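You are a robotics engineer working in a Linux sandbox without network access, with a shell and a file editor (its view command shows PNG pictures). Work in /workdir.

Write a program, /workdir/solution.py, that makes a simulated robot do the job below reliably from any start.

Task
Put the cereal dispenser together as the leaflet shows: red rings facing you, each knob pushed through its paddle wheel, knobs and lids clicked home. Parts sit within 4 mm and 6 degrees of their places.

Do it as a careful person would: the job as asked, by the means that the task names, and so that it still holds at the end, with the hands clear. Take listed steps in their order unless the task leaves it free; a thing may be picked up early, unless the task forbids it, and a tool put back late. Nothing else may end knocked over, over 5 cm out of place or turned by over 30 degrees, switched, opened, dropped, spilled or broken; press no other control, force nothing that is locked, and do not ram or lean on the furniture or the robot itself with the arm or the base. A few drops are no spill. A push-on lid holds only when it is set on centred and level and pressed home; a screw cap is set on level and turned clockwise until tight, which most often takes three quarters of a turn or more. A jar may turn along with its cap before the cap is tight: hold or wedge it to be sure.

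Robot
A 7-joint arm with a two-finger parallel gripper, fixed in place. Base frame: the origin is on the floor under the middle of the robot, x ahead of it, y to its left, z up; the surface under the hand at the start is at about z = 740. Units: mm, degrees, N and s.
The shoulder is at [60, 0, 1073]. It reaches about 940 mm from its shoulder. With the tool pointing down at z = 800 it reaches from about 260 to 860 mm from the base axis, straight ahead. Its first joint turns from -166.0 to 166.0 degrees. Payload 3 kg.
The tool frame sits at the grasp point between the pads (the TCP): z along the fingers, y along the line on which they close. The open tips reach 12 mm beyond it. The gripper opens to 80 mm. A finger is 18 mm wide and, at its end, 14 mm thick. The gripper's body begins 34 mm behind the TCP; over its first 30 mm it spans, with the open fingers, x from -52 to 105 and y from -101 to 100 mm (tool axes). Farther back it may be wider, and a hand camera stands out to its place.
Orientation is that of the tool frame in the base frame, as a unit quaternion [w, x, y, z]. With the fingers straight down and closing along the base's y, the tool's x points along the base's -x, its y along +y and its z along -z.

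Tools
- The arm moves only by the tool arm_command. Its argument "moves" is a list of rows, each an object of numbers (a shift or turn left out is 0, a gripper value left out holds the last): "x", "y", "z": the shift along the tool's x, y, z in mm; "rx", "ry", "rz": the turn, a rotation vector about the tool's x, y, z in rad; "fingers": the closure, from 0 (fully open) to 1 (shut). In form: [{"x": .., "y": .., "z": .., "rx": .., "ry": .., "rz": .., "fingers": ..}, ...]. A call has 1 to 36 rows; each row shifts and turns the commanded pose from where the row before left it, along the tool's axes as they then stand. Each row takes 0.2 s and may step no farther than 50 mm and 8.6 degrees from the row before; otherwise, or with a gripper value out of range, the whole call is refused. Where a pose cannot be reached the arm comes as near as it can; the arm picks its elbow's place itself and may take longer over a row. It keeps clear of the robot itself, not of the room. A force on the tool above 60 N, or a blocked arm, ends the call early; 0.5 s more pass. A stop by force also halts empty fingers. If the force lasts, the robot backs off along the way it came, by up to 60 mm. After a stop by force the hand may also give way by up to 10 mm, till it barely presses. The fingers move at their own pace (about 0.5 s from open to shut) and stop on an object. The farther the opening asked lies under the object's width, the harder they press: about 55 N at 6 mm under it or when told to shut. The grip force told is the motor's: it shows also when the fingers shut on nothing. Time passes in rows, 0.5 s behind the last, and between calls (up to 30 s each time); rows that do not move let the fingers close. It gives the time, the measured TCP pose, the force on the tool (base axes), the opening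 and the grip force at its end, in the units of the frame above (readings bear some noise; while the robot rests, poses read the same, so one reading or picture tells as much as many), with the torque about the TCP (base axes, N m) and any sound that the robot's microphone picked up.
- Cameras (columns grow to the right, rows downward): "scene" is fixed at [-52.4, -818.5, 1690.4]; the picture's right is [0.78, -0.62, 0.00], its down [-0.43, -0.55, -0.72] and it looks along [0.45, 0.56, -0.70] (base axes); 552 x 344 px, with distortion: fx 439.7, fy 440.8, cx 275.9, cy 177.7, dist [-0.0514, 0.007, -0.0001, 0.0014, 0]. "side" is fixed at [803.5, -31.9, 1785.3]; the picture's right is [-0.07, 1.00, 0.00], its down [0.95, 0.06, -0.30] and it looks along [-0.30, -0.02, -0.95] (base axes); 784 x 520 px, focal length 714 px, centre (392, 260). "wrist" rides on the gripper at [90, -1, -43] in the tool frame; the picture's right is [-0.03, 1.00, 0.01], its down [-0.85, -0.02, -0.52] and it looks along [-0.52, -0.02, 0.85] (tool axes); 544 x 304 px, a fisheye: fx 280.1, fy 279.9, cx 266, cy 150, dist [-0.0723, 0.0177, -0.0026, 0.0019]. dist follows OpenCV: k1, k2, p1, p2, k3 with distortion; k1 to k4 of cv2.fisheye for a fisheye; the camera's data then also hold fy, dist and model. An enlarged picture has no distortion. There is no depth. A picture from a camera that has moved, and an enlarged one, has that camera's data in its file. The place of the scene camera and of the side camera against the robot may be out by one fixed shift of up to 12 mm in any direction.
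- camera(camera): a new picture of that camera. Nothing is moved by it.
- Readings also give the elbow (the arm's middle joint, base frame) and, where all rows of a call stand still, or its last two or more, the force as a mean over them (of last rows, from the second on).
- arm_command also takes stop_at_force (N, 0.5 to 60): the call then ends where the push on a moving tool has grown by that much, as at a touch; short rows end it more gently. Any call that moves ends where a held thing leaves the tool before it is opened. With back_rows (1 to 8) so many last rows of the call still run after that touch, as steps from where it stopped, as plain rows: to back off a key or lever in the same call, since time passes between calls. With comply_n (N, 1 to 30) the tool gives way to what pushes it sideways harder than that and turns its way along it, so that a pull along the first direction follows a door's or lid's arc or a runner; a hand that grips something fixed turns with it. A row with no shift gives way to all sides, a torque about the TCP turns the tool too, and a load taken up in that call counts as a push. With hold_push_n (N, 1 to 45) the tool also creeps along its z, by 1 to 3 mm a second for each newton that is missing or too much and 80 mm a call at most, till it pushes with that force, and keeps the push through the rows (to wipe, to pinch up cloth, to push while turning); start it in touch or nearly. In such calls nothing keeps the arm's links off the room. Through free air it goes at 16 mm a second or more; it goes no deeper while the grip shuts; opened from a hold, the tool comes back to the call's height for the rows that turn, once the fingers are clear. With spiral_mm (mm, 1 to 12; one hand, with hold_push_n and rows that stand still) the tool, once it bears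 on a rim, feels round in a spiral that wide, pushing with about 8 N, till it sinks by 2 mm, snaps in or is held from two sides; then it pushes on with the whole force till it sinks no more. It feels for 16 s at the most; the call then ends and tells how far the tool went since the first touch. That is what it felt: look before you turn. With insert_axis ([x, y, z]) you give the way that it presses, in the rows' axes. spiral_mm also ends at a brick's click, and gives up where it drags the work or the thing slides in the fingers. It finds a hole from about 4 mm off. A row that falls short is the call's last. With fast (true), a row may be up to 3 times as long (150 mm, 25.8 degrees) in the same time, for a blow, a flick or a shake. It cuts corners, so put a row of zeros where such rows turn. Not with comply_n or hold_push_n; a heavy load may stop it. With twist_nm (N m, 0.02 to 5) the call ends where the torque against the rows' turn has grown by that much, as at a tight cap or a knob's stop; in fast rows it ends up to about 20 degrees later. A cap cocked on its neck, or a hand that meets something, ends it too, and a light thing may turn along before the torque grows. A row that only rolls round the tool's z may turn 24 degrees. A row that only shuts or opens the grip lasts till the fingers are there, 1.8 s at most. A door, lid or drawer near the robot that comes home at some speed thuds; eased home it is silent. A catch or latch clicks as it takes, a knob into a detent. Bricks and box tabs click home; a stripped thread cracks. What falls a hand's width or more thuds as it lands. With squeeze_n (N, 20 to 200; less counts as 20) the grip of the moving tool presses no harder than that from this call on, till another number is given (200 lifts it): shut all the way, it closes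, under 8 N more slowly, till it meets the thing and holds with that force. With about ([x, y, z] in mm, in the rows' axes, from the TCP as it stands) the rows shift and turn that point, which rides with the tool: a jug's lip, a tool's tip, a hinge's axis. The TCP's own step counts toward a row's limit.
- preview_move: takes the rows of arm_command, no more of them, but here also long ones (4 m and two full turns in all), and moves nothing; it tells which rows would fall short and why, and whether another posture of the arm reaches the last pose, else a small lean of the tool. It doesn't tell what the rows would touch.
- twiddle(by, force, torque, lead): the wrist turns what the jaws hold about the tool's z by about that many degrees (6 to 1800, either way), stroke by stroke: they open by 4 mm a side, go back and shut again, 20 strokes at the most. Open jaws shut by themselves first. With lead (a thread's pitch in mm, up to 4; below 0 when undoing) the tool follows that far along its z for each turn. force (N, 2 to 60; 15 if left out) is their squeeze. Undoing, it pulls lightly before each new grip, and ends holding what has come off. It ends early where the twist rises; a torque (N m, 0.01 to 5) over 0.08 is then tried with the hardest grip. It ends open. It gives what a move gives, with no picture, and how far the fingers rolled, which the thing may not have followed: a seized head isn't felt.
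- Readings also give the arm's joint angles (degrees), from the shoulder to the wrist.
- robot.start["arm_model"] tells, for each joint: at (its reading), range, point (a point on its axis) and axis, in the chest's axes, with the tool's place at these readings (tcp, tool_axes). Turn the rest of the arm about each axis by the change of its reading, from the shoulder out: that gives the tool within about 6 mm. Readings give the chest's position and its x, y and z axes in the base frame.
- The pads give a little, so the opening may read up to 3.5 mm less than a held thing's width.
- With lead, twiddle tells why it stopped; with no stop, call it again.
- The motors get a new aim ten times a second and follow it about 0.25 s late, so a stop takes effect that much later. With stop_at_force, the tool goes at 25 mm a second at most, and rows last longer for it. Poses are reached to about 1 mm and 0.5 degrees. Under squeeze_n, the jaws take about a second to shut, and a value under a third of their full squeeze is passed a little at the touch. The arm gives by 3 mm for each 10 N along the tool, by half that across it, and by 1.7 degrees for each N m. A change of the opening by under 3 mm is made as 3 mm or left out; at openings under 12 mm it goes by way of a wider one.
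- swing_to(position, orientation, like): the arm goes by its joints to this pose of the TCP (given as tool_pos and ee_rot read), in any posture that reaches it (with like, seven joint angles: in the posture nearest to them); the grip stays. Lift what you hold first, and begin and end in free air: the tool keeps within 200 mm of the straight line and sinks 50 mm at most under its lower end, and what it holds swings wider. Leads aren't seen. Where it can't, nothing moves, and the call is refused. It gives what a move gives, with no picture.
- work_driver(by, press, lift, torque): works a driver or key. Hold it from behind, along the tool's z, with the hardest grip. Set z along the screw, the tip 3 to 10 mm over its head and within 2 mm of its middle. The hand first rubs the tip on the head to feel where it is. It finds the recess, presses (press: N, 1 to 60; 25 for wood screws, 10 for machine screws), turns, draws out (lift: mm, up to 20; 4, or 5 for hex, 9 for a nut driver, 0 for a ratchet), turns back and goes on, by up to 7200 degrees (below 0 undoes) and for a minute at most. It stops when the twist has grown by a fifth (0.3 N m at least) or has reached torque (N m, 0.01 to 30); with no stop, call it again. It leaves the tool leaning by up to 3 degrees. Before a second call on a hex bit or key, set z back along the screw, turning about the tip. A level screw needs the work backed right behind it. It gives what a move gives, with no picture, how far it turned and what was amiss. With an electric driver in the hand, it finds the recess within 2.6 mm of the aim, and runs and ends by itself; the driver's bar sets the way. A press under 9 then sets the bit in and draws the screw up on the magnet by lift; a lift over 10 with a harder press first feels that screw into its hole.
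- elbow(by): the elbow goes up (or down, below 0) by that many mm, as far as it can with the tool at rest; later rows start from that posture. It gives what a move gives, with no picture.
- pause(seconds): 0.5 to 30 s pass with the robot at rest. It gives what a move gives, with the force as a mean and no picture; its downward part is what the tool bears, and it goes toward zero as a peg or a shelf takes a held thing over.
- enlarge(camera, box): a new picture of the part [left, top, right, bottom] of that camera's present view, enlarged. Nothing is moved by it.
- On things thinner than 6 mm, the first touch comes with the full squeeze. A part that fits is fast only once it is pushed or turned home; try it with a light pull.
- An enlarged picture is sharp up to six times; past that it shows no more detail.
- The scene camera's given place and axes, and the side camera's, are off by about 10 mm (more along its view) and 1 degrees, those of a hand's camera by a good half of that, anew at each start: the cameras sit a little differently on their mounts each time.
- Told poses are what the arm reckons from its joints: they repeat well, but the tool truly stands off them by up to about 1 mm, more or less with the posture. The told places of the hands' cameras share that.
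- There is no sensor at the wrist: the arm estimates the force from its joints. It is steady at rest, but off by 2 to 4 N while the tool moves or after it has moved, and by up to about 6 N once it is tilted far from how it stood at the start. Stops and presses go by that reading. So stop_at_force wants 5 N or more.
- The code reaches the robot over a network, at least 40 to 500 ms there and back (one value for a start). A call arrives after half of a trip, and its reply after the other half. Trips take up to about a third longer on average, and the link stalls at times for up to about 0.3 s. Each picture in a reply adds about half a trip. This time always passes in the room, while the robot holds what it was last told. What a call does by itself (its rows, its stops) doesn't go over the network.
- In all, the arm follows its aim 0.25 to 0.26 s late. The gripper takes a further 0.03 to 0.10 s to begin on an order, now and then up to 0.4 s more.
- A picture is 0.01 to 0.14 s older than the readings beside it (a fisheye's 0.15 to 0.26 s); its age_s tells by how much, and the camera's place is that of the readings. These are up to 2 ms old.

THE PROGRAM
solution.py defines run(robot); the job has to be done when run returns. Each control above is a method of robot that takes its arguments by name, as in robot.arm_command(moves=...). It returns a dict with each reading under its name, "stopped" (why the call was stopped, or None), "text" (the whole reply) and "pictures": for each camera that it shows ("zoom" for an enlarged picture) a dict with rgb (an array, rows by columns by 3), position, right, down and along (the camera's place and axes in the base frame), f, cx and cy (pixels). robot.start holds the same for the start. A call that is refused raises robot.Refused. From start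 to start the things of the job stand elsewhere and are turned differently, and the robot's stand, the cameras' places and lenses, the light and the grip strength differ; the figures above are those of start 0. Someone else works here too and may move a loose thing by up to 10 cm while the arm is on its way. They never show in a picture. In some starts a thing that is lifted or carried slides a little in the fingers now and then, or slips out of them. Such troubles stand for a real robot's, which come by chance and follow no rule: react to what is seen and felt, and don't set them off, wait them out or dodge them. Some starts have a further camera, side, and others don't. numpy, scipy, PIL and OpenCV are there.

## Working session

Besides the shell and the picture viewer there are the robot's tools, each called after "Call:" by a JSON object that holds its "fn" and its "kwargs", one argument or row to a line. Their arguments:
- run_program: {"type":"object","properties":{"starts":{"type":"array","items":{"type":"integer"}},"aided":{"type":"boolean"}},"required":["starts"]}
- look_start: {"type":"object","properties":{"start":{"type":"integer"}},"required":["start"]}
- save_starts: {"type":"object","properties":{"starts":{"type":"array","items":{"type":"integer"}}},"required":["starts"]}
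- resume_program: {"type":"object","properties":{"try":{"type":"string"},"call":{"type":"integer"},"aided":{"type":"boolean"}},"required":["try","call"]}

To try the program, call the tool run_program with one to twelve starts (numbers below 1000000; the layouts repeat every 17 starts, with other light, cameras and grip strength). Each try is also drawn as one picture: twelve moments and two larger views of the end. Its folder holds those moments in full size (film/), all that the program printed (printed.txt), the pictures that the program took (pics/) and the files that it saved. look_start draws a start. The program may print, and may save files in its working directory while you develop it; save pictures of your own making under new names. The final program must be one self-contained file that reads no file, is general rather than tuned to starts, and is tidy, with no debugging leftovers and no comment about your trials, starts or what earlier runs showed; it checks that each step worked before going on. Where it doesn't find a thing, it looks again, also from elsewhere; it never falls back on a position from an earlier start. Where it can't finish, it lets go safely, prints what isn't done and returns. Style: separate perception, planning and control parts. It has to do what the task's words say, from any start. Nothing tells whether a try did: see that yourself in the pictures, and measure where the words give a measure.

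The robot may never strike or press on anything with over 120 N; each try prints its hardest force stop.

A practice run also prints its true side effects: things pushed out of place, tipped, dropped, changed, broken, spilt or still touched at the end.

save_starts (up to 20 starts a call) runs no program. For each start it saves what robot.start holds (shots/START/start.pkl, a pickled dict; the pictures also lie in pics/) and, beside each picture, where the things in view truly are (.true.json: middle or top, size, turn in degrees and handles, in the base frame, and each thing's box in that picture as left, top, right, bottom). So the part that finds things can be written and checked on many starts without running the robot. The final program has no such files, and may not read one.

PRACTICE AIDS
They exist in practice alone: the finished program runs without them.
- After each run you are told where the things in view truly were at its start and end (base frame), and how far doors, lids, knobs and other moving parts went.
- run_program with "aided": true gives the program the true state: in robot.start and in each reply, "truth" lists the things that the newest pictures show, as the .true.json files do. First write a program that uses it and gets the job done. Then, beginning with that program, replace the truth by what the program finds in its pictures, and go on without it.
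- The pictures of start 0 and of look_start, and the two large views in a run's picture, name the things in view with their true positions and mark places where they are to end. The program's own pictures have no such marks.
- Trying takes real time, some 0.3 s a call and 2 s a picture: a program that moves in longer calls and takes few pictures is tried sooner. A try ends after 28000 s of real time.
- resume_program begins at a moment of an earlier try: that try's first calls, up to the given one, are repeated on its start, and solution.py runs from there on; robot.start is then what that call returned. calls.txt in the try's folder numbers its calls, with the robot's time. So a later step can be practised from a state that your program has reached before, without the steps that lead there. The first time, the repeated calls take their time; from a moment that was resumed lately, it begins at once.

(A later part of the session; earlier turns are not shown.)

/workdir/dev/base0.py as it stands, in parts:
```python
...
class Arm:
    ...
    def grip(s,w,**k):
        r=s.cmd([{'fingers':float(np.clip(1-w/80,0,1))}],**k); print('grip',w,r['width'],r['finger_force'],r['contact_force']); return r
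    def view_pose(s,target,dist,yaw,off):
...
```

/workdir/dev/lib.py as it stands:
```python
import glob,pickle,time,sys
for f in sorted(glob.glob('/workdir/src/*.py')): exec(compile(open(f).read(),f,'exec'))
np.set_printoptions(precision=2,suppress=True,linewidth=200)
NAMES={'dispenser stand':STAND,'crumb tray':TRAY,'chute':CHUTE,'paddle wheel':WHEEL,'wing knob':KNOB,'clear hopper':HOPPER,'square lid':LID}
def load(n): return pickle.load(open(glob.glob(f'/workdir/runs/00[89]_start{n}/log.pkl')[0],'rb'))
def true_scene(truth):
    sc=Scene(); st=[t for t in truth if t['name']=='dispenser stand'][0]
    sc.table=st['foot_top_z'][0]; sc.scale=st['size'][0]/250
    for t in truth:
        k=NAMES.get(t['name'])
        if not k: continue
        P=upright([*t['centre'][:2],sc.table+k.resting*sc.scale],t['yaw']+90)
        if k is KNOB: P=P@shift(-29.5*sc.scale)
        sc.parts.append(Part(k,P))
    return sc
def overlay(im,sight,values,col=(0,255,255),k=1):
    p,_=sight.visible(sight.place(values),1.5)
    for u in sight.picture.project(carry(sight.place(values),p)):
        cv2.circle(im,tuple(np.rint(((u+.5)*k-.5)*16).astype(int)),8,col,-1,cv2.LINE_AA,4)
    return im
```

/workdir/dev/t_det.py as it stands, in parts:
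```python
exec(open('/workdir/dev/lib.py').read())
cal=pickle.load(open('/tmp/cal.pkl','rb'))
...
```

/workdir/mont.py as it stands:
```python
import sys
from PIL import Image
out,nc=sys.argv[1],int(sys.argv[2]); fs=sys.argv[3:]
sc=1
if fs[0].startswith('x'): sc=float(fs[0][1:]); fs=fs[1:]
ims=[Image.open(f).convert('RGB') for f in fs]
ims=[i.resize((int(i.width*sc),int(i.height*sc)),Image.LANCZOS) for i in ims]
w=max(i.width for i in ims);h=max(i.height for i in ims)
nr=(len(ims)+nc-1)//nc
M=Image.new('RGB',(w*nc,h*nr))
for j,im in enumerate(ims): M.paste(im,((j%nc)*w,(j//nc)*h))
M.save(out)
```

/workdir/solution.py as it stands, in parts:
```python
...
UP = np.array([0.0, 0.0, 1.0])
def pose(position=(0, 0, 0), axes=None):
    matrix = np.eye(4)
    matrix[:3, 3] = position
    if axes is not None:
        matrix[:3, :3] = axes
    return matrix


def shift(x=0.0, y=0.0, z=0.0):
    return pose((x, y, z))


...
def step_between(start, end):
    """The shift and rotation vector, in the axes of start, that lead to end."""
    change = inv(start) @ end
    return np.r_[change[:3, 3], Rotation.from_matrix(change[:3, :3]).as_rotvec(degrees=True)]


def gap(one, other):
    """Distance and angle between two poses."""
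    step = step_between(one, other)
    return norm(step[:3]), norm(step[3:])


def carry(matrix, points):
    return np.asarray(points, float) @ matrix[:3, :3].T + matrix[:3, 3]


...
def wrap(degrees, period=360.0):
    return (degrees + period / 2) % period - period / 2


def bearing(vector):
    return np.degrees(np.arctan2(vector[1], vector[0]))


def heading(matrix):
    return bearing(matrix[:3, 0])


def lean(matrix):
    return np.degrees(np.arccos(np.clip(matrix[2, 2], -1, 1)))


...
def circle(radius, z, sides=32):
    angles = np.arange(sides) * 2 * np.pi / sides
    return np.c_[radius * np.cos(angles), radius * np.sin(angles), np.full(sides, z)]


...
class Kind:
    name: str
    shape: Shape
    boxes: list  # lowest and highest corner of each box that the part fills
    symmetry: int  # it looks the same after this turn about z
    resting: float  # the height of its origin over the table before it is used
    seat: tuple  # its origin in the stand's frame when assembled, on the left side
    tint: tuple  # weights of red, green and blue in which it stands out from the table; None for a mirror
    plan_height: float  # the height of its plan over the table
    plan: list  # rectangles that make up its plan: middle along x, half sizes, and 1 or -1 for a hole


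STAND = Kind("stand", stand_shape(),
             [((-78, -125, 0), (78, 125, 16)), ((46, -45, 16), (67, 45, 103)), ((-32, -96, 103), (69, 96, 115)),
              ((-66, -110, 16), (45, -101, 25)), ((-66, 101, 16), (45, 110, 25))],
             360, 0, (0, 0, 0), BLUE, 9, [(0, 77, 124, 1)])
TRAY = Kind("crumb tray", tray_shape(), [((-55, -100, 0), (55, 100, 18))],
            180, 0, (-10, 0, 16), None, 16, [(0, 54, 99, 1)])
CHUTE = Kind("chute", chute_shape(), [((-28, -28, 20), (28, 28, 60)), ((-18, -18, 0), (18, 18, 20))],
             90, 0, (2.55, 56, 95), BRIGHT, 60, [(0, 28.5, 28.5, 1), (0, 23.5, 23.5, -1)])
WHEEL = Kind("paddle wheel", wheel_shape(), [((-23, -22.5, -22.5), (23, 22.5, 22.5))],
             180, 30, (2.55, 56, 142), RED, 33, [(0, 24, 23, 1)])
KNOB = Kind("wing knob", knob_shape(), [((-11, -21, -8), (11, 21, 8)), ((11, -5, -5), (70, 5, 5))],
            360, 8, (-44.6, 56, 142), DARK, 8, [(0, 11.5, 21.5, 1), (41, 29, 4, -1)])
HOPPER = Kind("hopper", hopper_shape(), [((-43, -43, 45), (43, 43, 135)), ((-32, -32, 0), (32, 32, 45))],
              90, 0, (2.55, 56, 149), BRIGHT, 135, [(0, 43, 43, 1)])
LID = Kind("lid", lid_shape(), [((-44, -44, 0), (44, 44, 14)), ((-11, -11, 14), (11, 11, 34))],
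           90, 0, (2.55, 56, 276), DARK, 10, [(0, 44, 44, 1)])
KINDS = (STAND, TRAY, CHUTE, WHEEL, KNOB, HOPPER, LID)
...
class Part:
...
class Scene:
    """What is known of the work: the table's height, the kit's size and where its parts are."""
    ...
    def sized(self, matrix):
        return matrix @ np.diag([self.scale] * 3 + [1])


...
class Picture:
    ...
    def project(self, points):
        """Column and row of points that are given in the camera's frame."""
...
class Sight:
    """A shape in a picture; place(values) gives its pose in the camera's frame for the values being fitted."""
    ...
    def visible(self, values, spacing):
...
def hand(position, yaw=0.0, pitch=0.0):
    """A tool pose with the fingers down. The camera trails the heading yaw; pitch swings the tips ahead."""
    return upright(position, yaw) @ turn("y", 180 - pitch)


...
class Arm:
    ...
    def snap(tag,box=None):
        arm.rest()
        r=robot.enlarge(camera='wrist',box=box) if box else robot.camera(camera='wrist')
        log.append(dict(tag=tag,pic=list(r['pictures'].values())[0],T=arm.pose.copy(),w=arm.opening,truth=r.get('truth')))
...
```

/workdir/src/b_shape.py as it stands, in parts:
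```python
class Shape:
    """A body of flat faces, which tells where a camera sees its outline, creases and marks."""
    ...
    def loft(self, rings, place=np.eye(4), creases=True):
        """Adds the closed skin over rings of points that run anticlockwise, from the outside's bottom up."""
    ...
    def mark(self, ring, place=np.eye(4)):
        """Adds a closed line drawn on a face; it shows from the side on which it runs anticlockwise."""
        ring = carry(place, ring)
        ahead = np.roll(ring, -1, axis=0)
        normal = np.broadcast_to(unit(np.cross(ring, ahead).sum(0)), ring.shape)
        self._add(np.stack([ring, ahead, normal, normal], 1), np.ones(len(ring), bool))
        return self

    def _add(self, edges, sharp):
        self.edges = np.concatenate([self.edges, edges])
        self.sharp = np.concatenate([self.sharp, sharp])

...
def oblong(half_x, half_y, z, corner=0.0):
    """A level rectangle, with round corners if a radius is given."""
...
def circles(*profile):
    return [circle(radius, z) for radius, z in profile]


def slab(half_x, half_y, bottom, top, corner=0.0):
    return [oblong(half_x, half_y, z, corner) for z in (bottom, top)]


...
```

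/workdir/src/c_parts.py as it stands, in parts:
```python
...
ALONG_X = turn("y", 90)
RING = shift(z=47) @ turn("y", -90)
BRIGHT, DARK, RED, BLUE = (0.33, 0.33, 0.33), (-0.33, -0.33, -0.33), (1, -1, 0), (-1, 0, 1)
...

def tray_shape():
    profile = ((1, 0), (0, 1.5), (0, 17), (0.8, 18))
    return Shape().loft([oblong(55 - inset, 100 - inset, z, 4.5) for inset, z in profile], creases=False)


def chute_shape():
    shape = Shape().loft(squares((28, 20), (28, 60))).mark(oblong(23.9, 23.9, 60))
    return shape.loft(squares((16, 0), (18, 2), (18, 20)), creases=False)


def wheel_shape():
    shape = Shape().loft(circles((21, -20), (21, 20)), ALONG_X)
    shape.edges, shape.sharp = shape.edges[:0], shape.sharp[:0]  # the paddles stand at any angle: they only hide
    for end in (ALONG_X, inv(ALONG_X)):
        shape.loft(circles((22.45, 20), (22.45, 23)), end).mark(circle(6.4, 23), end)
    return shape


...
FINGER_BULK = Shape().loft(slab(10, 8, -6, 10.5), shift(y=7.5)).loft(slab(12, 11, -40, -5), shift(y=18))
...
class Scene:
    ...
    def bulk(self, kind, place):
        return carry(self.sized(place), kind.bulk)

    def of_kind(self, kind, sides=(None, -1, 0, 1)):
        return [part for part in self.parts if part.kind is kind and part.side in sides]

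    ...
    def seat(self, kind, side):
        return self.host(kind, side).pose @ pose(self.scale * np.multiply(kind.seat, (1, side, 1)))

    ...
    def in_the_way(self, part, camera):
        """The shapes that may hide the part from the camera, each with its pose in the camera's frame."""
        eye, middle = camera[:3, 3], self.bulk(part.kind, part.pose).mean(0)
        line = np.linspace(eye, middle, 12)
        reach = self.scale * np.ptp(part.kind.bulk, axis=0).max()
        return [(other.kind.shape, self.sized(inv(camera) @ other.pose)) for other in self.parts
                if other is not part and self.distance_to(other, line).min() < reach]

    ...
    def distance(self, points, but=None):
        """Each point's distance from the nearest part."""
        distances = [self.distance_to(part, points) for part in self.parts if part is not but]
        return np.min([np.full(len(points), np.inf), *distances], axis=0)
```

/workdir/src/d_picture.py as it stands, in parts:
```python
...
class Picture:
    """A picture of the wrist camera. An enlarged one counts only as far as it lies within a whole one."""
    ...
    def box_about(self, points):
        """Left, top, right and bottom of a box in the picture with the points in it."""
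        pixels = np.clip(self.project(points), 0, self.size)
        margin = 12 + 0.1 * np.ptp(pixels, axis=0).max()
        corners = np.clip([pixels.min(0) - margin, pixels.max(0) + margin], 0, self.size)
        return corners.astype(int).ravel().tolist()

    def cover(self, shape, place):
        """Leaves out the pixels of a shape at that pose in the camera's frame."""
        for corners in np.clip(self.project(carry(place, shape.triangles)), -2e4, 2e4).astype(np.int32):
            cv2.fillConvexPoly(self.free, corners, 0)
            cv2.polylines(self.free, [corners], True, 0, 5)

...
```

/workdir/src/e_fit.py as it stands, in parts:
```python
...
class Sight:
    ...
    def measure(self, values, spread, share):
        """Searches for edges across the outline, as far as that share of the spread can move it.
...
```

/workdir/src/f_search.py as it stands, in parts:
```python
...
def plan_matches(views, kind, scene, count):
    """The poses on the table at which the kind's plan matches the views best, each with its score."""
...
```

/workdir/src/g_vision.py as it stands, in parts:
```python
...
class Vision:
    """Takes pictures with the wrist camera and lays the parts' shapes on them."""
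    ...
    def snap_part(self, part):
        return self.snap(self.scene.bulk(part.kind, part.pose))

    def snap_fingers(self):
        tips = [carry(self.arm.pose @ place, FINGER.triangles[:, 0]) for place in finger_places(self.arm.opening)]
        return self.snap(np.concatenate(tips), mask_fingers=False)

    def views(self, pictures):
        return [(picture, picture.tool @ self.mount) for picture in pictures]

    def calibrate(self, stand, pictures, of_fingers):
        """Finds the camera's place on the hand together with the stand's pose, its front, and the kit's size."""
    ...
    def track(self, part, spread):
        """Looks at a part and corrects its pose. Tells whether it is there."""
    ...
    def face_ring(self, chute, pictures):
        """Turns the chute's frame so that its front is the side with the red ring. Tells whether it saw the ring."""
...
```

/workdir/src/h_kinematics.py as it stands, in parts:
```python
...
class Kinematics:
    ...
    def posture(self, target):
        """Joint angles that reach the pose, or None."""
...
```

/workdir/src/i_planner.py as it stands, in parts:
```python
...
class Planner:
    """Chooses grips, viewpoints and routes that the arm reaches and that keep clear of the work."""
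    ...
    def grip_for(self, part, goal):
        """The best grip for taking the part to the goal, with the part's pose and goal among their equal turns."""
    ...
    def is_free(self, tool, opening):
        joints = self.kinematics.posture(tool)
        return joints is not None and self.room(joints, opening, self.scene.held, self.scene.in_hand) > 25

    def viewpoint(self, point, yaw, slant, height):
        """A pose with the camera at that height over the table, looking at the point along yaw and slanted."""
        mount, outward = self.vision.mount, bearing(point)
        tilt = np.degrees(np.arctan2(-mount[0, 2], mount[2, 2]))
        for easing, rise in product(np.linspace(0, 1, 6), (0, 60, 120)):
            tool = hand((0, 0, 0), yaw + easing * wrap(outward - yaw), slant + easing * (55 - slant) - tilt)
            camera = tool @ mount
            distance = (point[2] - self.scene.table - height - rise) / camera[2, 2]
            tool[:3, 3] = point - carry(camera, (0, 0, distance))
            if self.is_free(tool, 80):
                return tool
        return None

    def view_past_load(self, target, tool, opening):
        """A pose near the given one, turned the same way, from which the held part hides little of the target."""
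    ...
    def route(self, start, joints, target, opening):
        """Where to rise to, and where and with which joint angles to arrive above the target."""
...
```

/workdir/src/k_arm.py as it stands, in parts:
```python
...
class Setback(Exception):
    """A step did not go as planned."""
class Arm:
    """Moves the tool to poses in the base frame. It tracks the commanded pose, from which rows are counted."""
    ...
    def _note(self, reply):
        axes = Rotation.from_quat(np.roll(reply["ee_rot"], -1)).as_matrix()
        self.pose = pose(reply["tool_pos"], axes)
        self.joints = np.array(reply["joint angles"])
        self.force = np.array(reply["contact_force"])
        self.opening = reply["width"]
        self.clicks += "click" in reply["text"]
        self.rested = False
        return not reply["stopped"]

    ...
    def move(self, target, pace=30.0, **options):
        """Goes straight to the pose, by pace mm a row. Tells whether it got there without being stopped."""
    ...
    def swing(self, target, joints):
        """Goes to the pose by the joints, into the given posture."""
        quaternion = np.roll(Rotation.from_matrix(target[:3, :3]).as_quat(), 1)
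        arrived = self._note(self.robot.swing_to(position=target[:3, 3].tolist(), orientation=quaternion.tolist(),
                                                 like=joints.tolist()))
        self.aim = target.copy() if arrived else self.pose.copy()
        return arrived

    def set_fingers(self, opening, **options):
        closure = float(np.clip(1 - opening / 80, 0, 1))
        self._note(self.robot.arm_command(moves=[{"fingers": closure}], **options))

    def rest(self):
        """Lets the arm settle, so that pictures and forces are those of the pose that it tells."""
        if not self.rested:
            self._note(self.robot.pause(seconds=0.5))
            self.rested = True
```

```bash
cd /workdir && cat > src/l_job.py <<'E'
# ======================================================================================================
# The job
# ======================================================================================================

ATTEMPTS = 4
SURVEY_HEIGHT = 410  # of the camera over the table; the hand then passes over everything on it


class Job:
    def __init__(self, robot):
        self.arm, self.scene = Arm(robot), Scene()
        self.vision = Vision(robot, self.arm, self.scene)
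        self.planner = Planner(robot.start, self.scene, self.vision)

    # ---------------------------------------------------------------------------------------------- moving

    def go(self, target, pace=30.0):
        """A straight move through free air."""
        if gap(self.arm.aim, target) > (0.05, 0.05) and not self.arm.move(target, pace):
            raise Setback("the arm was stopped on its way")

    def travel(self, target):
        first, last, joints = self.planner.route(self.arm.aim, self.arm.joints, target, self.arm.opening)
        self.go(first)
        if not self.arm.swing(last, joints):
            raise Setback("the arm was stopped on its way")
        self.go(target)

    def look_at(self, point, yaw=0.0, slant=24.0, height=SURVEY_HEIGHT):
        """Points the camera at a place, turned by yaw from looking outward. Tells whether it could."""
        view = self.planner.viewpoint(point, bearing(point) + yaw, slant, height)
        if view is not None:
            self.travel(view)
        return view is not None

    # ---------------------------------------------------------------------------------------------- finding

    def survey(self, spots, yaw=0.0):
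        """Whole pictures of these spots on the table."""
        self.arm.set_fingers(14)
        return [self.vision.snap() for x, y in spots if self.look_at(np.array([x, y, self.scene.table]), yaw)]

    def find_stand(self):
        for reach in (520, 640, 420):
            pictures = self.survey([(reach, y) for y in (-180, 60, 300)])
            of_fingers = [self.vision.snap_fingers()]
            self.arm.set_fingers(60)
            of_fingers.append(self.vision.snap_fingers())
            self.arm.set_fingers(80)
            stand = Part(STAND, plan_matches(self.vision.views(pictures), STAND, self.scene, 1)[0][1], 0)
            for yaw, slant, height in ((-55, 40, 290), (0, 42, 330), (75, 30, 320), (170, 22, 350)):
                if self.look_at(carry(stand.pose, (0, 0, 58)), yaw, slant, height):
                    pictures.append(self.vision.snap_part(stand))
            if self.vision.calibrate(stand, pictures, of_fingers):
                self.scene.parts.append(stand)
                return
        raise Setback("the stand was not found")

    def find_parts(self):
        """Searches the table around the stand until every part of the kit is accounted for."""
        scene = self.scene
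        middle = scene.of_kind(STAND)[0].pose[:2, 3]
        for yaw, wider in ((0, 1.0), (30, 1.3), (-30, 0.7)):
            spots = [(20, 320), (-170, 300), (-170, 0), (-170, -260), (0, -240)]
            pictures = self.survey(middle + wider * np.array(spots), yaw)
            for kind in (HOPPER, CHUTE, WHEEL, TRAY, KNOB, LID):
                candidates = self.vision.candidates(kind, pictures) if len(scene.of_kind(kind)) < kind.count else []
                for part in candidates[:5]:
                    if len(scene.of_kind(kind)) < kind.count and self.confirm(part):
                        scene.parts.append(part)
            missing = [kind.name for kind in KINDS if len(scene.of_kind(kind)) < kind.count]
            if not missing:
                return
        raise Setback("not found: " + ", ".join(missing))

    def confirm(self, part):
        """Takes a closer look at a thing that may be a loose part."""
        middle = self.scene.bulk(part.kind, part.pose).mean(0)
        if self.scene.distance(middle[None])[0] < 12:
            return False
        for yaw in (0, 80, -80, 170) if part.kind is CHUTE else (0,):
            if not (self.look_at(middle, yaw, 30) and self.vision.track(part, FINE)):
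                return False
            if part.kind is not CHUTE or self.vision.face_ring(part, [self.vision.snap_part(part)]):
                return True
        return False

    def sight(self, part, spread):
        if not self.vision.track(part, spread):
            raise Setback(f"the {part.kind.name} is not where it was")

    # ---------------------------------------------------------------------------------------------- handling

    def pick(self, part, grip):
        arm, scene = self.arm, self.scene
        arm.set_fingers(80)
        self.travel(shift(z=HOVER) @ part.pose @ grip.tool)
        self.sight(part, FINE)
        arm.set_fingers(grip.opening)
        top = scene.bulk(part.kind, part.pose)[:, 2].max()
        self.go(shift(z=top + 22 - (part.pose @ grip.tool)[2, 3]) @ part.pose @ grip.tool)
        self.sight(part, FINE)
        if not arm.move(part.pose @ grip.tool, pace=5, stop_at_force=8):
            raise Setback(f"the fingers met something over the {part.kind.name}")
        arm.set_fingers(0)
        if abs(arm.opening - grip.width) > max(1.6, 0.08 * grip.width):
            raise Setback(f"the fingers missed the {part.kind.name}")
        scene.held, scene.in_hand = part, inv(grip.tool)
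        self.go(shift(z=HOVER) @ arm.aim, pace=20)

    def bring(self, side, turned):
        """Carries the held part over its seat and looks at both. Gives the tool's pose for the seated part."""
        scene, part = self.scene, self.scene.held
        host = scene.host(part.kind, side)

        def seated():
            return scene.seat(part.kind, side) @ turned @ inv(scene.in_hand)

        self.travel(self.planner.view_past_load(host, seated(), self.arm.opening))
        self.sight(host, FINE)
        self.sight(part, GRIPPED)
        return seated()

    def release(self, grip, side):
        scene = self.scene
        scene.held.pose, scene.held.side = self.arm.pose @ scene.in_hand, side
        scene.held = scene.in_hand = None
        self.arm.set_fingers(grip.opening)

    def lower(self, tool, depth):
        """Sets the held part down into its seat, giving way to the rim."""
        arm = self.arm
        self.go(shift(z=max(arm.aim[2, 3] - tool[2, 3] - 25, depth + 10)) @ tool)
        self.go(shift(z=depth + 5) @ tool, pace=15)
        arm.move(shift(z=-5) @ tool, pace=4, stop_at_force=12, comply_n=3)
        if arm.pose[2, 3] > tool[2, 3] + 3.5:
            arm.feel_in(-UP, 12)
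        if arm.pose[2, 3] > tool[2, 3] + 3.5:
            raise Setback(f"the {self.scene.held.kind.name} does not go into its seat")

    # ---------------------------------------------------------------------------------------------- the steps

    def fit_tray(self, side, grip, turned):
        arm, scene, tray = self.arm, self.scene, self.scene.held
        stand = scene.host(TRAY, side)
        self.travel(stand.pose @ shift(-130, 0, 150) @ turned @ grip.tool)
        self.sight(stand, FINE)
        self.sight(tray, GRIPPED)
        tool = scene.seat(TRAY, side) @ shift(-50 * scene.scale) @ turned @ inv(scene.in_hand)
        back = pose(-70 * stand.pose[:3, 0])
        self.go(shift(z=22) @ back @ tool)
        self.go(shift(z=22) @ tool, pace=15)
        self.lower(tool, 9)
        self.release(grip, side)
        self.go(shift(z=30) @ pose(-15 * stand.pose[:3, 0]) @ arm.aim)
        arm.set_fingers(80)
        pusher = stand.pose @ hand((-64 * scene.scale - 11, 0, 16 * scene.scale + 18), 0, 20)
        self.go(shift(z=25) @ back @ pusher)
        self.go(back @ pusher)
        arm.move(pose(2 * stand.pose[:3, 0]) @ pusher, pace=4, stop_at_force=7)
        self.go(pose(-30 * stand.pose[:3, 0] + 20 * UP) @ pusher)
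        tray.pose = scene.seat(TRAY, side)

    def fit_chute(self, side, grip, turned):
        self.lower(self.bring(side, turned), 20)
        self.release(grip, side)

    def fit_wheel(self, side, grip, turned):
        wheel = self.scene.held
        self.lower(self.bring(side, turned) @ shift(z=-2), 34)
        self.release(grip, side)
        wheel.pose = self.scene.seat(WHEEL, side)

    def fit_knob(self, side, grip, turned):
        arm, scene, knob = self.arm, self.scene, self.scene.held
        tool = self.bring(side, turned)
        ahead = scene.seat(KNOB, side)[:3, 0]
        length = 50.4 * scene.scale
        self.go(pose(-(length + 12) * ahead + 40 * UP) @ tool)
        self.go(pose(-(length + 8) * ahead) @ tool, pace=12)
        self.sight(knob, GRIPPED)
        tool = scene.seat(KNOB, side) @ inv(scene.in_hand)
        self.go(pose(-(length + 3) * ahead) @ tool, pace=3)
        arm.move(pose(-(length - 14) * ahead) @ tool, pace=2, stop_at_force=6)
        self.sight(knob, GRIPPED)
        arm.move(pose(2 * ahead) @ tool, pace=3, stop_at_force=8)
        arm.rest()
        self.release(grip, side)

    def fit_hopper(self, side, grip, turned):
        self.lower(self.bring(side, turned), 7)
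        self.release(grip, side)

    def fit_lid(self, side, grip, turned):
        arm = self.arm
        tool = self.bring(side, turned)
        self.lower(shift(z=2) @ tool, 8)
        arm.move(shift(z=-22) @ arm.aim, pace=2, stop_at_force=45)
        self.release(grip, side)

    def install(self, kind, side):
        scene = self.scene
        part = min(scene.of_kind(kind, [None]), key=lambda loose: norm(loose.pose[:2, 3]))
        grip, spun, turned = self.planner.grip_for(part, scene.seat(kind, side) @ shift(-50 * (kind is TRAY)))
        part.pose = part.pose @ spun
        self.pick(part, grip)
        {TRAY: self.fit_tray, CHUTE: self.fit_chute, WHEEL: self.fit_wheel, KNOB: self.fit_knob,
         HOPPER: self.fit_hopper, LID: self.fit_lid}[kind](side, grip, turned)
        self.go(shift(z=HOVER) @ self.arm.aim)
        self.arm.set_fingers(80)
        self.vision.track(part, SEATED)

    def assemble(self):
        self.find_stand()
        self.find_parts()
        for kind in KINDS[1:]:
            for side in (1, -1) if kind.count == 2 else (0,):
                self.install(kind, side)


def run(robot):
    Job(robot).assemble()
E
python - <<'E'
s=open('/workdir/src/k_arm.py').read()
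s=s.replace('''    def set_fingers(''','''    def feel_in(self, direction, force):
        """Feels for a seat in a spiral while pushing along the direction."""
        axis = self.aim[:3, :3].T @ direction
        self._note(self.robot.arm_command(moves=[{"z": 0}] * 4, hold_push_n=force, spiral_mm=4, insert_axis=axis.tolist()))
        self.aim = self.pose.copy()

    def set_fingers(''')
open('/workdir/src/k_arm.py','w').write(s)
E
cat > dev/tail.py <<'E'


# ---- development logging (not part of the final program)
import pickle, time, traceback, sys
np.set_printoptions(precision=1, suppress=True, linewidth=200)
_L=[]; _PICS=[]; _JOB=[None]
def _log(*a): _L.append(' '.join(str(x) for x in a))
def _where():
    f=sys._getframe(2); n=[]
    while f:
        if isinstance(f.f_locals.get('self'),Job) and f.f_code.co_name not in('assemble','go','<listcomp>','<genexpr>','_inst'): n.append(f.f_code.co_name)
        f=f.f_back
    return '/'.join(n[:2][::-1])
class _Robot:
    def __init__(s,r): s.r=r; s.start=r.start; s.Refused=r.Refused; s.n=0; s.truth=None
    def __getattr__(s,name):
        def call(**k):
            r=getattr(s.r,name)(**k); s.n+=1
            if r.get('pictures'): s.truth=r.get('truth')
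            if 'tool_pos' in r:
                extra=[l for l in r['text'].split('\n') if l and not l.startswith(('time','tool_pos','ee_rot','contact_f','torque','width','finger_f','joint ang','elbow','chest','mean'))]
                if name!='pause' or extra or norm(r['contact_force'])>5:
                    _log(f"  {s.n} t{r['time']:.0f} {_where()} {name[:5]}",{a:b for a,b in k.items() if a not in('moves','position','orientation','like','seconds','insert_axis')} or '',r['tool_pos'],'F',r['contact_force'],'w',r['width'],' | '.join(e[:110] for e in extra))
            return r
        return call
_measure=Vision.measure
def _m(self,part,pictures,spread,frame=None):
    sup,found=_measure(self,part,pictures,spread,frame)
    if len(pictures)<=2:
      for p in pictures:
        cam=p.tool@self.mount; im=p.rgb[...,::-1].copy()
        for P,col in ((part.pose,(0,0,255)),(found,(0,255,255))):
            pl=self.scene.sized(inv(cam)@P); pts,_=Sight(p,part.kind.shape,None,self.scene.in_the_way(part,cam)).visible(pl,8*norm(pl[:3,3])/p.focal)
            for u in p.project(carry(pl,pts)): cv2.circle(im,tuple(np.rint(u*16).astype(int).tolist()),12,col,-1,cv2.LINE_AA,4)
        i=len(_PICS); fr=part.pose if frame is None else frame
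        cv2.putText(im,f'{i} {part.kind.name} {sup:.2f}',(5,20),0,.7,(0,255,255),2); cv2.imwrite(f'o{i:03d}.jpg',im)
        sc=self.scene
        _PICS.append(dict(data={k:v for k,v in p.data.items() if k!='rgb'},png=cv2.imencode('.png',p.rgb)[1],tool=p.tool,fingers=p.fingers,mount=self.mount,kind=part.kind.name,pose=part.pose,found=found,spread=spread,frame=frame,sup=sup,where=_where(),scale=sc.scale,table=sc.table,others=[(o.kind.name,o.pose,o.side) for o in sc.parts if o is not part],truth=self.robot.truth,held=part is sc.held))
      _log(f'    o{i} {part.kind.name}{"*" if part is sc.held else ""} sup {sup:.2f}',step_between(fr,found@inv(part.pose)@fr),'at',found[:3,3],f'{heading(found):.1f}')
    return sup,found
Vision.measure=_m
_install=Job.install
def _inst(self,kind,side):
    _log('==',kind.name,side)
    try: return _install(self,kind,side)
    finally:
        for p in self.scene.of_kind(kind,[side]):
            if kind.host:
                e=inv(self.scene.seat(kind,side))@p.pose; _log('   => off seat',e[:3,3],f'yaw {wrap(heading(e),kind.symmetry):.1f} lean {lean(e):.1f}')
Job.install=_inst
_init=Setback.__init__
def _si(self,*a):
    _init(self,*a); _log('!! SETBACK',_where(),a[0]); print('setback',_where(),a[0])
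Setback.__init__=_si
_run=run
def run(robot):
    t=time.process_time()
    try: _run(_Robot(robot))
    except Exception: _log(traceback.format_exc()); print(traceback.format_exc()[-200:])
    finally:
        _log('cpu',time.process_time()-t); open('log.txt','w').write('\n'.join(_L)+'\n')
        w=robot.start['pictures']['wrist']; pickle.dump(dict(pics=_PICS,whole=w),open('fits.pkl','wb'))
E
cat > build.sh <<'E'
#!/bin/sh
cd /workdir
if [ "$1" = final ]; then cat src/*.py > solution.py; else cat src/*.py dev/tail.py $1 > solution.py; fi
python -c "import solution" && wc -l solution.py
E
chmod +x build.sh; ./build.sh
```

```text
1221 solution.py
```

Call:
{"fn": "run_program", "kwargs": {
  "starts": [0],
  "aided": true
}}

```text
start 0: the program ran to its end; ended at 129 s after 94 calls; force stops 0; side effects: none; picture: runs/010_start0/film.png
truly, at the start (base frame, mm): dispenser stand middle [599.0, -103.0, 798.0], turned -96.0 degrees; crumb tray middle [417.0, -48.0, 749.0], turned 81.0 degrees; chute middle [417.0, 179.0, 770.0], turned -95.0 degrees; paddle wheel middle [549.0, 245.0, 770.0], turned 87.0 degrees; clear hopper middle [658.0, 156.0, 808.0], turned -23.0 degrees; chute middle [461.0, 256.0, 770.0], turned -74.0 degrees; paddle wheel middle [544.0, 165.0, 770.0], turned 87.0 degrees; clear hopper middle [669.0, 302.0, 808.0], turned 43.0 degrees; wing knob middle [389.0, -242.0, 748.0], turned -118.0 degrees; square lid middle [595.0, -339.0, 757.0], turned -96.0 degrees; wing knob middle [317.0, -316.0, 748.0], turned -92.0 degrees; square lid middle [425.0, -343.0, 757.0], turned -105.0 degrees; wheel rest middle [547.0, 205.0, 746.0], turned -93.0 degrees
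truly, at the end (base frame, mm): dispenser stand middle [599.0, -103.0, 798.0], turned -96.0 degrees; crumb tray middle [417.0, -48.0, 749.0], turned 81.0 degrees; chute middle [417.0, 179.0, 770.0], turned -95.0 degrees; paddle wheel middle [549.0, 245.0, 770.0], turned 87.0 degrees; clear hopper middle [658.0, 156.0, 808.0], turned -23.0 degrees; chute middle [461.0, 256.0, 770.0], turned -74.0 degrees; paddle wheel middle [544.0, 165.0, 770.0], turned 87.0 degrees; clear hopper middle [669.0, 302.0, 808.0], turned 43.0 degrees; wing knob middle [389.0, -242.0, 748.0], turned -118.0 degrees; square lid middle [595.0, -339.0, 757.0], turned -96.0 degrees; wing knob middle [317.0, -316.0, 748.0], turned -92.0 degrees; square lid middle [425.0, -343.0, 757.0], turned -105.0 degrees
 68, in call
           ~~~~~~~~~~~~^^
Refused: it found no way there; nothing moved
```

```bash
cd /workdir && grep -v "^  [0-9]" runs/010_start0/log.txt | head -40 | cut -c1-150; grep "^  [0-9]" runs/010_start0/log.txt | tail -3; wc -l src/*
```

```text
    o0 hopper sup 0.75 [-0.3  0.3 -0.2  0.   0.   0.3] at [657.6 155.7 741.3] 67.3
    o1 hopper sup 0.73 [-0.2  0.6  0.2  0.   0.   0.5] at [668.2 302.7 741.7] 43.4
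    o2 chute sup 0.83 [ 0.5  0.2 -0.5  0.   0.  -0.2] at [461.2 256.6 741. ] 16.0
    o3 chute sup 0.81 [-0.3  0.8 -0.4  0.   0.   0.1] at [460.8 257.2 740.6] 16.1
    o4 chute sup 0.89 [-0.1 -1.1  0.2  0.   0.  -0.1] at [461.  256.1 740.7] 16.0
    o5 chute sup 0.83 [-0.6  1.   0.6  0.   0.  -0.1] at [460.2 256.9 741.3] 16.0
    o6 chute sup 0.85 [ 0.4 -0.4 -0.3  0.   0.  -0.3] at [417.4 178.9 741.2] 85.5
    o7 chute sup 0.84 [ 0.4  0.4 -0.3  0.   0.  -0.2] at [417.  179.4 740.9] 85.3
    o8 chute sup 0.90 [-0.9 -0.1 -0.4  0.   0.   0.1] at [417.  178.4 740.5] 85.4
    o9 chute sup 0.84 [0.7 0.4 1.1 0.  0.  0.2] at [416.7 179.1 741.5] 85.5
    o10 chute sup 0.23 [-1.   0.4 -0.1  0.   0.  -2.9] at [ 739.5 -338.7  741.3] 77.6
    o11 paddle wheel sup 0.69 [-0.2 -0.5 -0.   0.   0.  -0.5] at [543.9 165.1 771.6] 176.7
    o12 paddle wheel sup 0.68 [-0.5 -0.6  0.1  0.   0.   0. ] at [548.6 245.4 771.7] 176.7
    o13 crumb tray sup 0.52 [ 1.4  1.2 -0.2  0.   0.  -0. ] at [415.7 -48.1 741.3] 170.5
Traceback (most recent call last):
  File "solution.py", line 1217, in run
    try: _run(_Robot(robot))
         ~~~~^^^^^^^^^^^^^^^
  File "solution.py", line 1159, in run
    Job(robot).assemble()
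    ~~~~~~~~~~~~~~~~~~~^^
  File "solution.py", line 1152, in assemble
    self.find_parts()
    ~~~~~~~~~~~~~~~^^
  File "solution.py", line 1006, in find_parts
    if len(scene.of_kind(kind)) < kind.count and self.confirm(part):
                                                 ~~~~~~~~~~~~^^^^^^
  File "solution.py", line 1019, in confirm
    if not (self.look_at(middle, yaw, 30) and self.vision.track(part, FINE)):
            ~~~~~~~~~~~~^^^^^^^^^^^^^^^^^
  File "solution.py", line 970, in look_at
    self.travel(view)
    ~~~~~~~~~~~^^^^^^
  File "solution.py", line 962, in travel
    if not self.arm.swing(last, joints):
           ~~~~~~~~~~~~~~^^^^^^^^^^^^^^
  File "solution.py", line 916, in swing
    arrived = self._note(self.robot.swing_to(position=target[:3, 3].tolist(), orientation=quaternion.tolist(),
                         ~~~~~~~~~~~~~~~~~~~^^^^^^^^^^^^^^^^^^^^^^^^^^^^^^^^^^^^^^^^^^^^^^^^^^^^^^^^^^^^^^^^^^
```

```bash
cd /workdir && sed -i 's/^RING = shift(z=47)/RING = shift(-28, 0, 47)/' src/c_parts.py && python - <<'E'
s=open('/workdir/src/k_arm.py').read()
s=s.replace('''        arrived = self._note(self.robot.swing_to(position=target[:3, 3].tolist(), orientation=quaternion.tolist(),
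                                                 like=joints.tolist()))
''','''        try:
            arrived = self._note(self.robot.swing_to(position=target[:3, 3].tolist(), orientation=quaternion.tolist(),
                                                     like=joints.tolist()))
        except self.robot.Refused:
            return self.move(target)
''').replace('''into the given posture."""''','''into the given posture, or else in a straight line."""''')
open('/workdir/src/k_arm.py','w').write(s)
s=open('/workdir/dev/tail.py').read()
s=s.replace("            r=getattr(s.r,name)(**k); s.n+=1\n","""            try: r=getattr(s.r,name)(**k); s.n+=1
            except s.Refused as e:
                _log('!! REFUSED',name,{a:np.round(b,2) for a,b in k.items() if a!='moves'},e,'from',s.q); raise
            s.q=r.get('joint angles',s.q)
""").replace("s.n=0;","s.n=0; s.q=None;")
open('/workdir/dev/tail.py','w').write(s)
E
./build.sh
```

```text
1227 solution.py
```

Call:
{"fn": "run_program", "kwargs": {
  "starts": [0],
  "aided": true
}}

```text
start 0: the program ran to its end; ended at 93 s after 84 calls; force stops 0; side effects: none; picture: runs/011_start0/film.png
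truly, at the start (base frame, mm): dispenser stand middle [599.0, -103.0, 798.0], turned -96.0 degrees; crumb tray middle [417.0, -48.0, 749.0], turned 81.0 degrees; chute middle [417.0, 179.0, 770.0], turned -95.0 degrees; paddle wheel middle [549.0, 245.0, 770.0], turned 87.0 degrees; clear hopper middle [658.0, 156.0, 808.0], turned -23.0 degrees; chute middle [461.0, 256.0, 770.0], turned -74.0 degrees; paddle wheel middle [544.0, 165.0, 770.0], turned 87.0 degrees; clear hopper middle [669.0, 302.0, 808.0], turned 43.0 degrees; wing knob middle [389.0, -242.0, 748.0], turned -118.0 degrees; square lid middle [595.0, -339.0, 757.0], turned -96.0 degrees; wing knob middle [317.0, -316.0, 748.0], turned -92.0 degrees; square lid middle [425.0, -343.0, 757.0], turned -105.0 degrees; wheel rest middle [547.0, 205.0, 746.0], turned -93.0 degrees
truly, at the end (base frame, mm): dispenser stand middle [599.0, -103.0, 798.0], turned -96.0 degrees; crumb tray middle [417.0, -48.0, 749.0], turned 81.0 degrees; chute middle [417.0, 179.0, 770.0], turned -95.0 degrees; paddle wheel middle [549.0, 245.0, 770.0], turned 87.0 degrees; clear hopper middle [658.0, 156.0, 808.0], turned -23.0 degrees; chute middle [461.0, 256.0, 770.0], turned -74.0 degrees; paddle wheel middle [544.0, 165.0, 770.0], turned 87.0 degrees; clear hopper middle [669.0, 302.0, 808.0], turned 43.0 degrees; wing knob middle [389.0, -242.0, 748.0], turned -118.0 degrees; square lid middle [595.0, -339.0, 757.0], turned -96.0 degrees; wing knob middle [317.0, -316.0, 748.0], turned -92.0 degrees; square lid middle [425.0, -343.0, 757.0], turned -105.0 degrees; thumb nut middle [364.0, -480.0, 749.0], turned -75.0 degrees; thumb nut middle [306.0, -496.0, 749.0], turned -129.0 degrees; wheel rest middle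 [547.0, 205.0, 746.0], turned -93.0 degrees; long roller middle [447.0, -586.0, 765.0], turned 91.0 degrees
setback pick/sight the crumb tray is not where it was
(part, FINE)
    ~~~~~~~~~~^^^^^^^^^^^^
  File "solution.py", line 1030, in sight
    raise Setback(f"the {part.kind.name} is not where it was")
<run_path>.Setback: the crumb tray is not where it was
```

```bash
cd /workdir && grep -v "^  [0-9]" runs/011_start0/log.txt | head -16 | cut -c1-250;  python mont.py v/m.png 4 x0.75 runs/011_start0/o0{00,02,04,06,07,09,11,12}.jpg
```

```text
    o0 hopper sup 0.75 [ 0.3  0.3 -0.1  0.   0.   0.4] at [657.7 156.2 741.3] 67.4
    o1 hopper sup 0.73 [ 0.2  0.7 -0.1  0.   0.   0.5] at [668.3 302.8 741.3] 43.4
    o2 chute sup 0.83 [ 0.3  0.3 -0.5  0.   0.  -0.1] at [460.8 256.5 740.9] 16.1
    o3 chute sup 0.84 [ 0.5 -0.3 -0.3  0.   0.  -0.4] at [417.2 178.8 741.1] 85.5
    o4 paddle wheel sup 0.68 [-0.6  0.3 -0.4  0.   0.  -0.8] at [544.2 164.1 771.2] 176.4
    o5 paddle wheel sup 0.68 [-0.9 -0.5 -0.   0.   0.   0.1] at [548.8 245.2 771.6] 176.7
    o6 crumb tray sup 0.52 [ 1.2  1.8 -0.2  0.   0.   0.1] at [415.6 -48.6 741.2] 170.5
!! REFUSED swing_to {'position': array([ 267.9, -151.3, 1095. ]), 'orientation': array([-0. ,  0.3,  1. ,  0. ]), 'like': array([-36. , -56.9,   0. , 160.6,  -0.1,  77.3,  -3.9])} it found no way there; nothing moved from [-4.4, -65.3, -0.2, 163.9, -
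    o7 wing knob sup 0.76 [ 0.5 -0.4 -0.1  0.   0.   1.8] at [ 362.9 -229.2  749.1] -27.5
!! REFUSED swing_to {'position': array([ 218.3, -206.9, 1095. ]), 'orientation': array([-0. ,  0.4,  0.9,  0. ]), 'like': array([-52.5, -56. ,   0. , 160.2,  -0.1,  76.9,  -6.3])} it found no way there; nothing moved from [-12.9, -59.8, -18.4, 160.0,
    o8 wing knob sup 0.72 [-0.1  0.4  0.1  0.   0.   0.9] at [ 286.9 -315.1  749.4] -1.5
    o9 lid sup 0.68 [-0.6 -0.8 -1.   0.   0.  -0.1] at [ 425.5 -344.5  740.4] 75.2
    o10 lid sup 0.68 [-1.  -1.1 -1.   0.   0.  -0. ] at [ 595.9 -340.3  740.4] 84.1
== crumb tray 0
    o11 crumb tray sup 0.30 [-1.8  1.6  0.   0.   0.   0.4] at [414.2 -46.7 741.2] -9.1
!! SETBACK pick/sight the crumb tray is not where it wasTraceback (most recent call last):
  File "/workdir/mont.py", line 6, in <module>
    ims=[Image.open(f).convert('RGB') for f in fs]
         ~~~~~~~~~~^^^
    fp = builtins.open(filename, "rb")
FileNotFoundError: [Errno 2] No such file or directory: 'runs/011_start0/o012.jpg'
```

View /workdir/v/m.png

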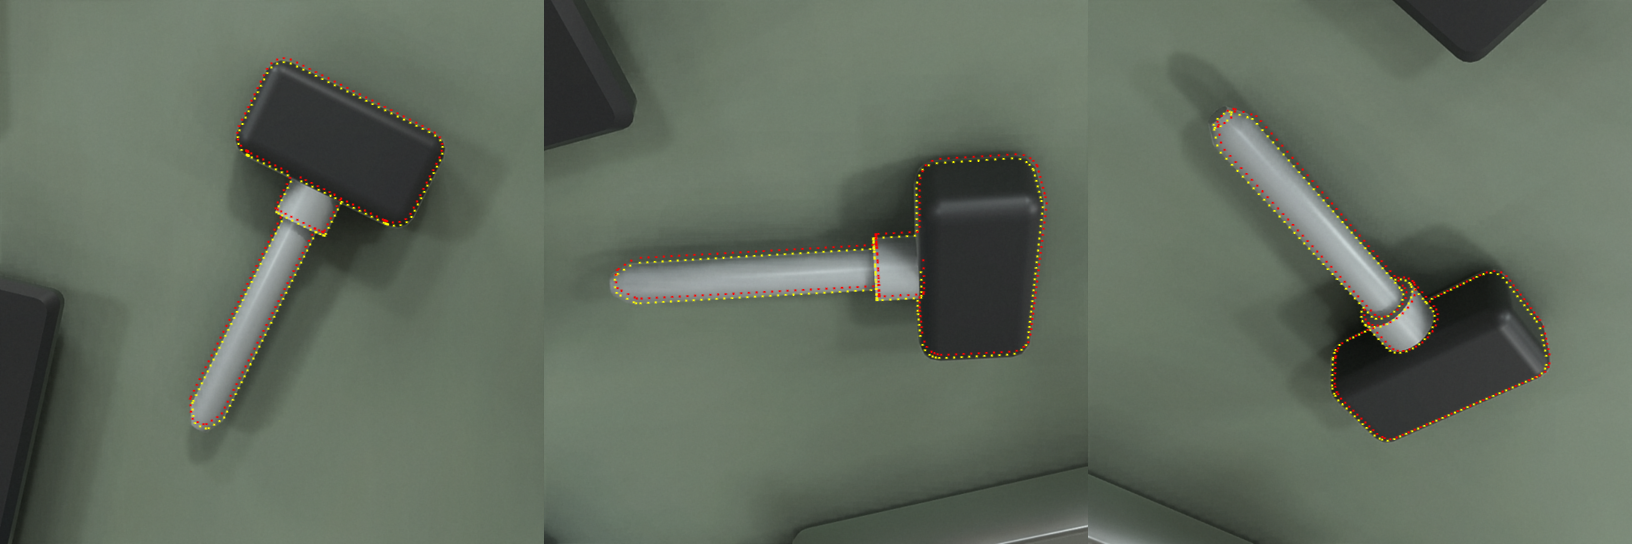

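```bash
cd /workdir && cat > dev/ov.sh <<'E'
#!/bin/bash
# ov.sh run_dir cols scale idx...
d=$1; c=$2; s=$3; shift 3; f=""
for i in "$@"; do n=$(printf "/workdir/runs/$d/o%03d.jpg" $i); [ -f $n ] && f="$f $n"; done
rm -f /workdir/v/m.png; python /workdir/mont.py /workdir/v/m.png $c x$s $f
E
chmod +x dev/ov.sh; dev/ov.sh 011_start0 3 1 6 11 0
```

```text
(no output)
```

View /workdir/v/m.png

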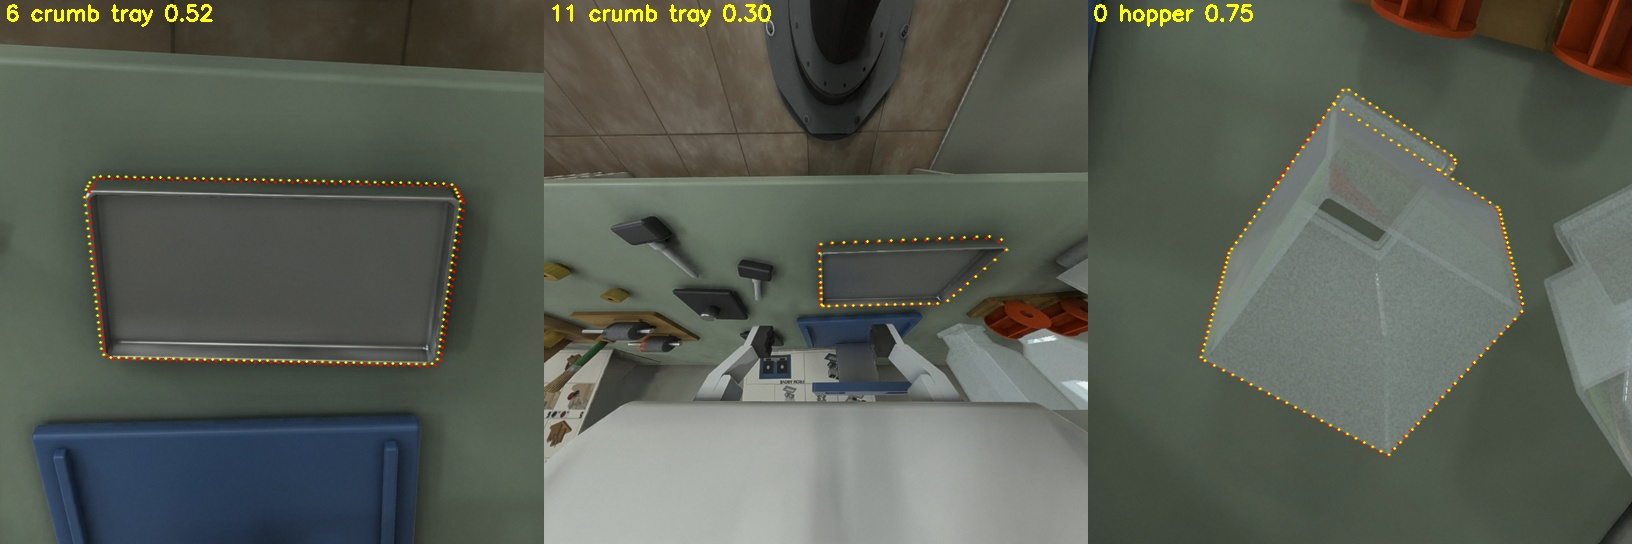

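```bash
cd /workdir && python - <<'E'
s=open('src/b_shape.py').read()
s=s.replace('''    def _add(self''','''    def without_edges(self):
        """Makes what is there so far only hide things."""
        self.edges, self.sharp = self.edges[:0], self.sharp[:0]
        return self

    def _add(self''')
open('src/b_shape.py','w').write(s)
s=open('src/c_parts.py').read()
a=s.index('def tray_shape'); b=s.index('def chute_shape')
s=s[:a]+'''def tray_shape():
    """Its walls mirror the table, so only the rim counts."""
    shape = Shape().loft(slab(55, 100, 0, 17.5, 4.5)).without_edges()
    return shape.mark(oblong(54.6, 99.6, 17.5, 4)).mark(oblong(52.8, 97.8, 17.5, 2))


'''+s[b:]
s=s.replace('''    shape = Shape().loft(circles((21, -20), (21, 20)), ALONG_X)
    shape.edges, shape.sharp = shape.edges[:0], shape.sharp[:0]  # the paddles stand at any angle: they only hide
''','''    """Its paddles stand at any angle, so only the end discs count."""
    shape = Shape().loft(circles((21, -20), (21, 20)), ALONG_X).without_edges()
''')
open('src/c_parts.py','w').write(s)
s=open('src/d_picture.py').read()
s=s.replace('''        pixels = np.clip(self.project(points), 0, self.size)
        margin = 12 + 0.1 * np.ptp(pixels, axis=0).max()
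        corners = np.clip([pixels.min(0) - margin, pixels.max(0) + margin], 0, self.size)
''','''        limits = self.size * [(0.15, 0), (0.85, 1)]
        pixels = np.clip(self.project(points), *limits)
        margin = 12 + 0.06 * np.ptp(pixels, axis=0).max()
        corners = np.clip([pixels.min(0) - margin, pixels.max(0) + margin], *limits)
''').replace("of a box in the picture with the points in it.","of a box round the points, short of the picture's stretched sides.")
open('src/d_picture.py','w').write(s)
E
cat >> dev/lib.py <<'E'
BYNAME={k.name:k for k in KINDS}
def replay(run,idx=None,sel=lambda r:True):
    """yields (i, record, vision, part, picture)"""
    d=pickle.load(open(f'/workdir/runs/{run}/fits.pkl','rb')); whole=Picture(d['whole'])
    for i,r in enumerate(d['pics']):
        if (idx is not None and i not in idx) or not sel(r): continue
        data=dict(r['data'],rgb=cv2.imdecode(r['png'],1)); p=Picture(data,None if data.get('model')=='fisheye' else whole); p.tool=r['tool']; p.fingers=r['fingers']
        for pl in p.fingers: p.cover(FINGER_BULK,inv(r['mount'])@pl)
        v=Vision.__new__(Vision); v.mount=r['mount']; v.whole=whole; v.scene=sc=Scene(); sc.scale=r['scale']; sc.table=r['table']
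        part=Part(BYNAME[r['kind']],r['pose']); sc.parts=[Part(BYNAME[n],P,s) for n,P,s in r['others']]+[part]
        yield i,r,v,part,p
def draw(v,part,p,poses):
    cam=p.tool@v.mount; im=p.rgb[...,::-1].copy()
    for P,col in zip(poses,((0,255,255),(0,0,255),(255,255,0))):
        pl=v.scene.sized(inv(cam)@P); pts,_=Sight(p,part.kind.shape,None,v.scene.in_the_way(part,cam)).visible(pl,8*norm(pl[:3,3])/p.focal)
        for u in p.project(carry(pl,pts)): cv2.circle(im,tuple(np.rint(u*16).astype(int).tolist()),12,col,-1,cv2.LINE_AA,4)
    return im
E
cat > /tmp/t.py <<'E'
exec(open('/workdir/dev/lib.py').read())
for i,r,v,part,p in replay('011_start0',[6,11]):
    s,f=v.measure(part,[p],FINE); print(i,s,f[:3,3],heading(f),r['data'])
E
python /tmp/t.py
```

```text
6 0.5747627828205536 [416.28 -48.57 740.81] 170.59030053196986 {'position': array([ 193.8,   -9.8, 1140.2]), 'right': array([ 0.14,  0.99, -0.01]), 'down': array([ 0.86, -0.12,  0.51]), 'along': array([ 0.5 , -0.07, -0.86]), 'f': 805.0, 'cx': 275.0, 'cy': 278.2, 'age_s': 0.227}
11 0.42599976244932014 [417.   -47.35 741.24] -9.458651099642232 {'position': array([ 273.6, -127.5,  864.7]), 'right': array([0.2 , 0.98, 0.  ]), 'down': array([ 0.71, -0.14,  0.69]), 'along': array([ 0.67, -0.13, -0.73]), 'f': 126.8, 'cx': 271.8, 'cy': 271.8, 'age_s': 0.205}
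```

```bash
cd /workdir && python - <<'E'
s=open('src/i_planner.py').read()
s=s.replace('''        for easing, rise in product(np.linspace(0, 1, 6), (0, 60, 120)):
            tool = hand((0, 0, 0), yaw + easing * wrap(outward - yaw), slant + easing * (55 - slant) - tilt)
''','''        easy_slant = np.degrees(np.arctan2(norm(point[:2]) - 420, height))
        for easing, rise in product(np.linspace(0, 1, 9), (0, 60, 120)):
            tool = hand((0, 0, 0), yaw + easing * wrap(outward - yaw), slant + easing * (easy_slant - slant) - tilt)
''').replace("if self.is_free(tool, 80):","if norm((tool @ mount)[:2, 3]) > 270 and self.is_free(tool, 80):")
open('src/i_planner.py','w').write(s)
E
./build.sh
```

```text
1235 solution.py
```

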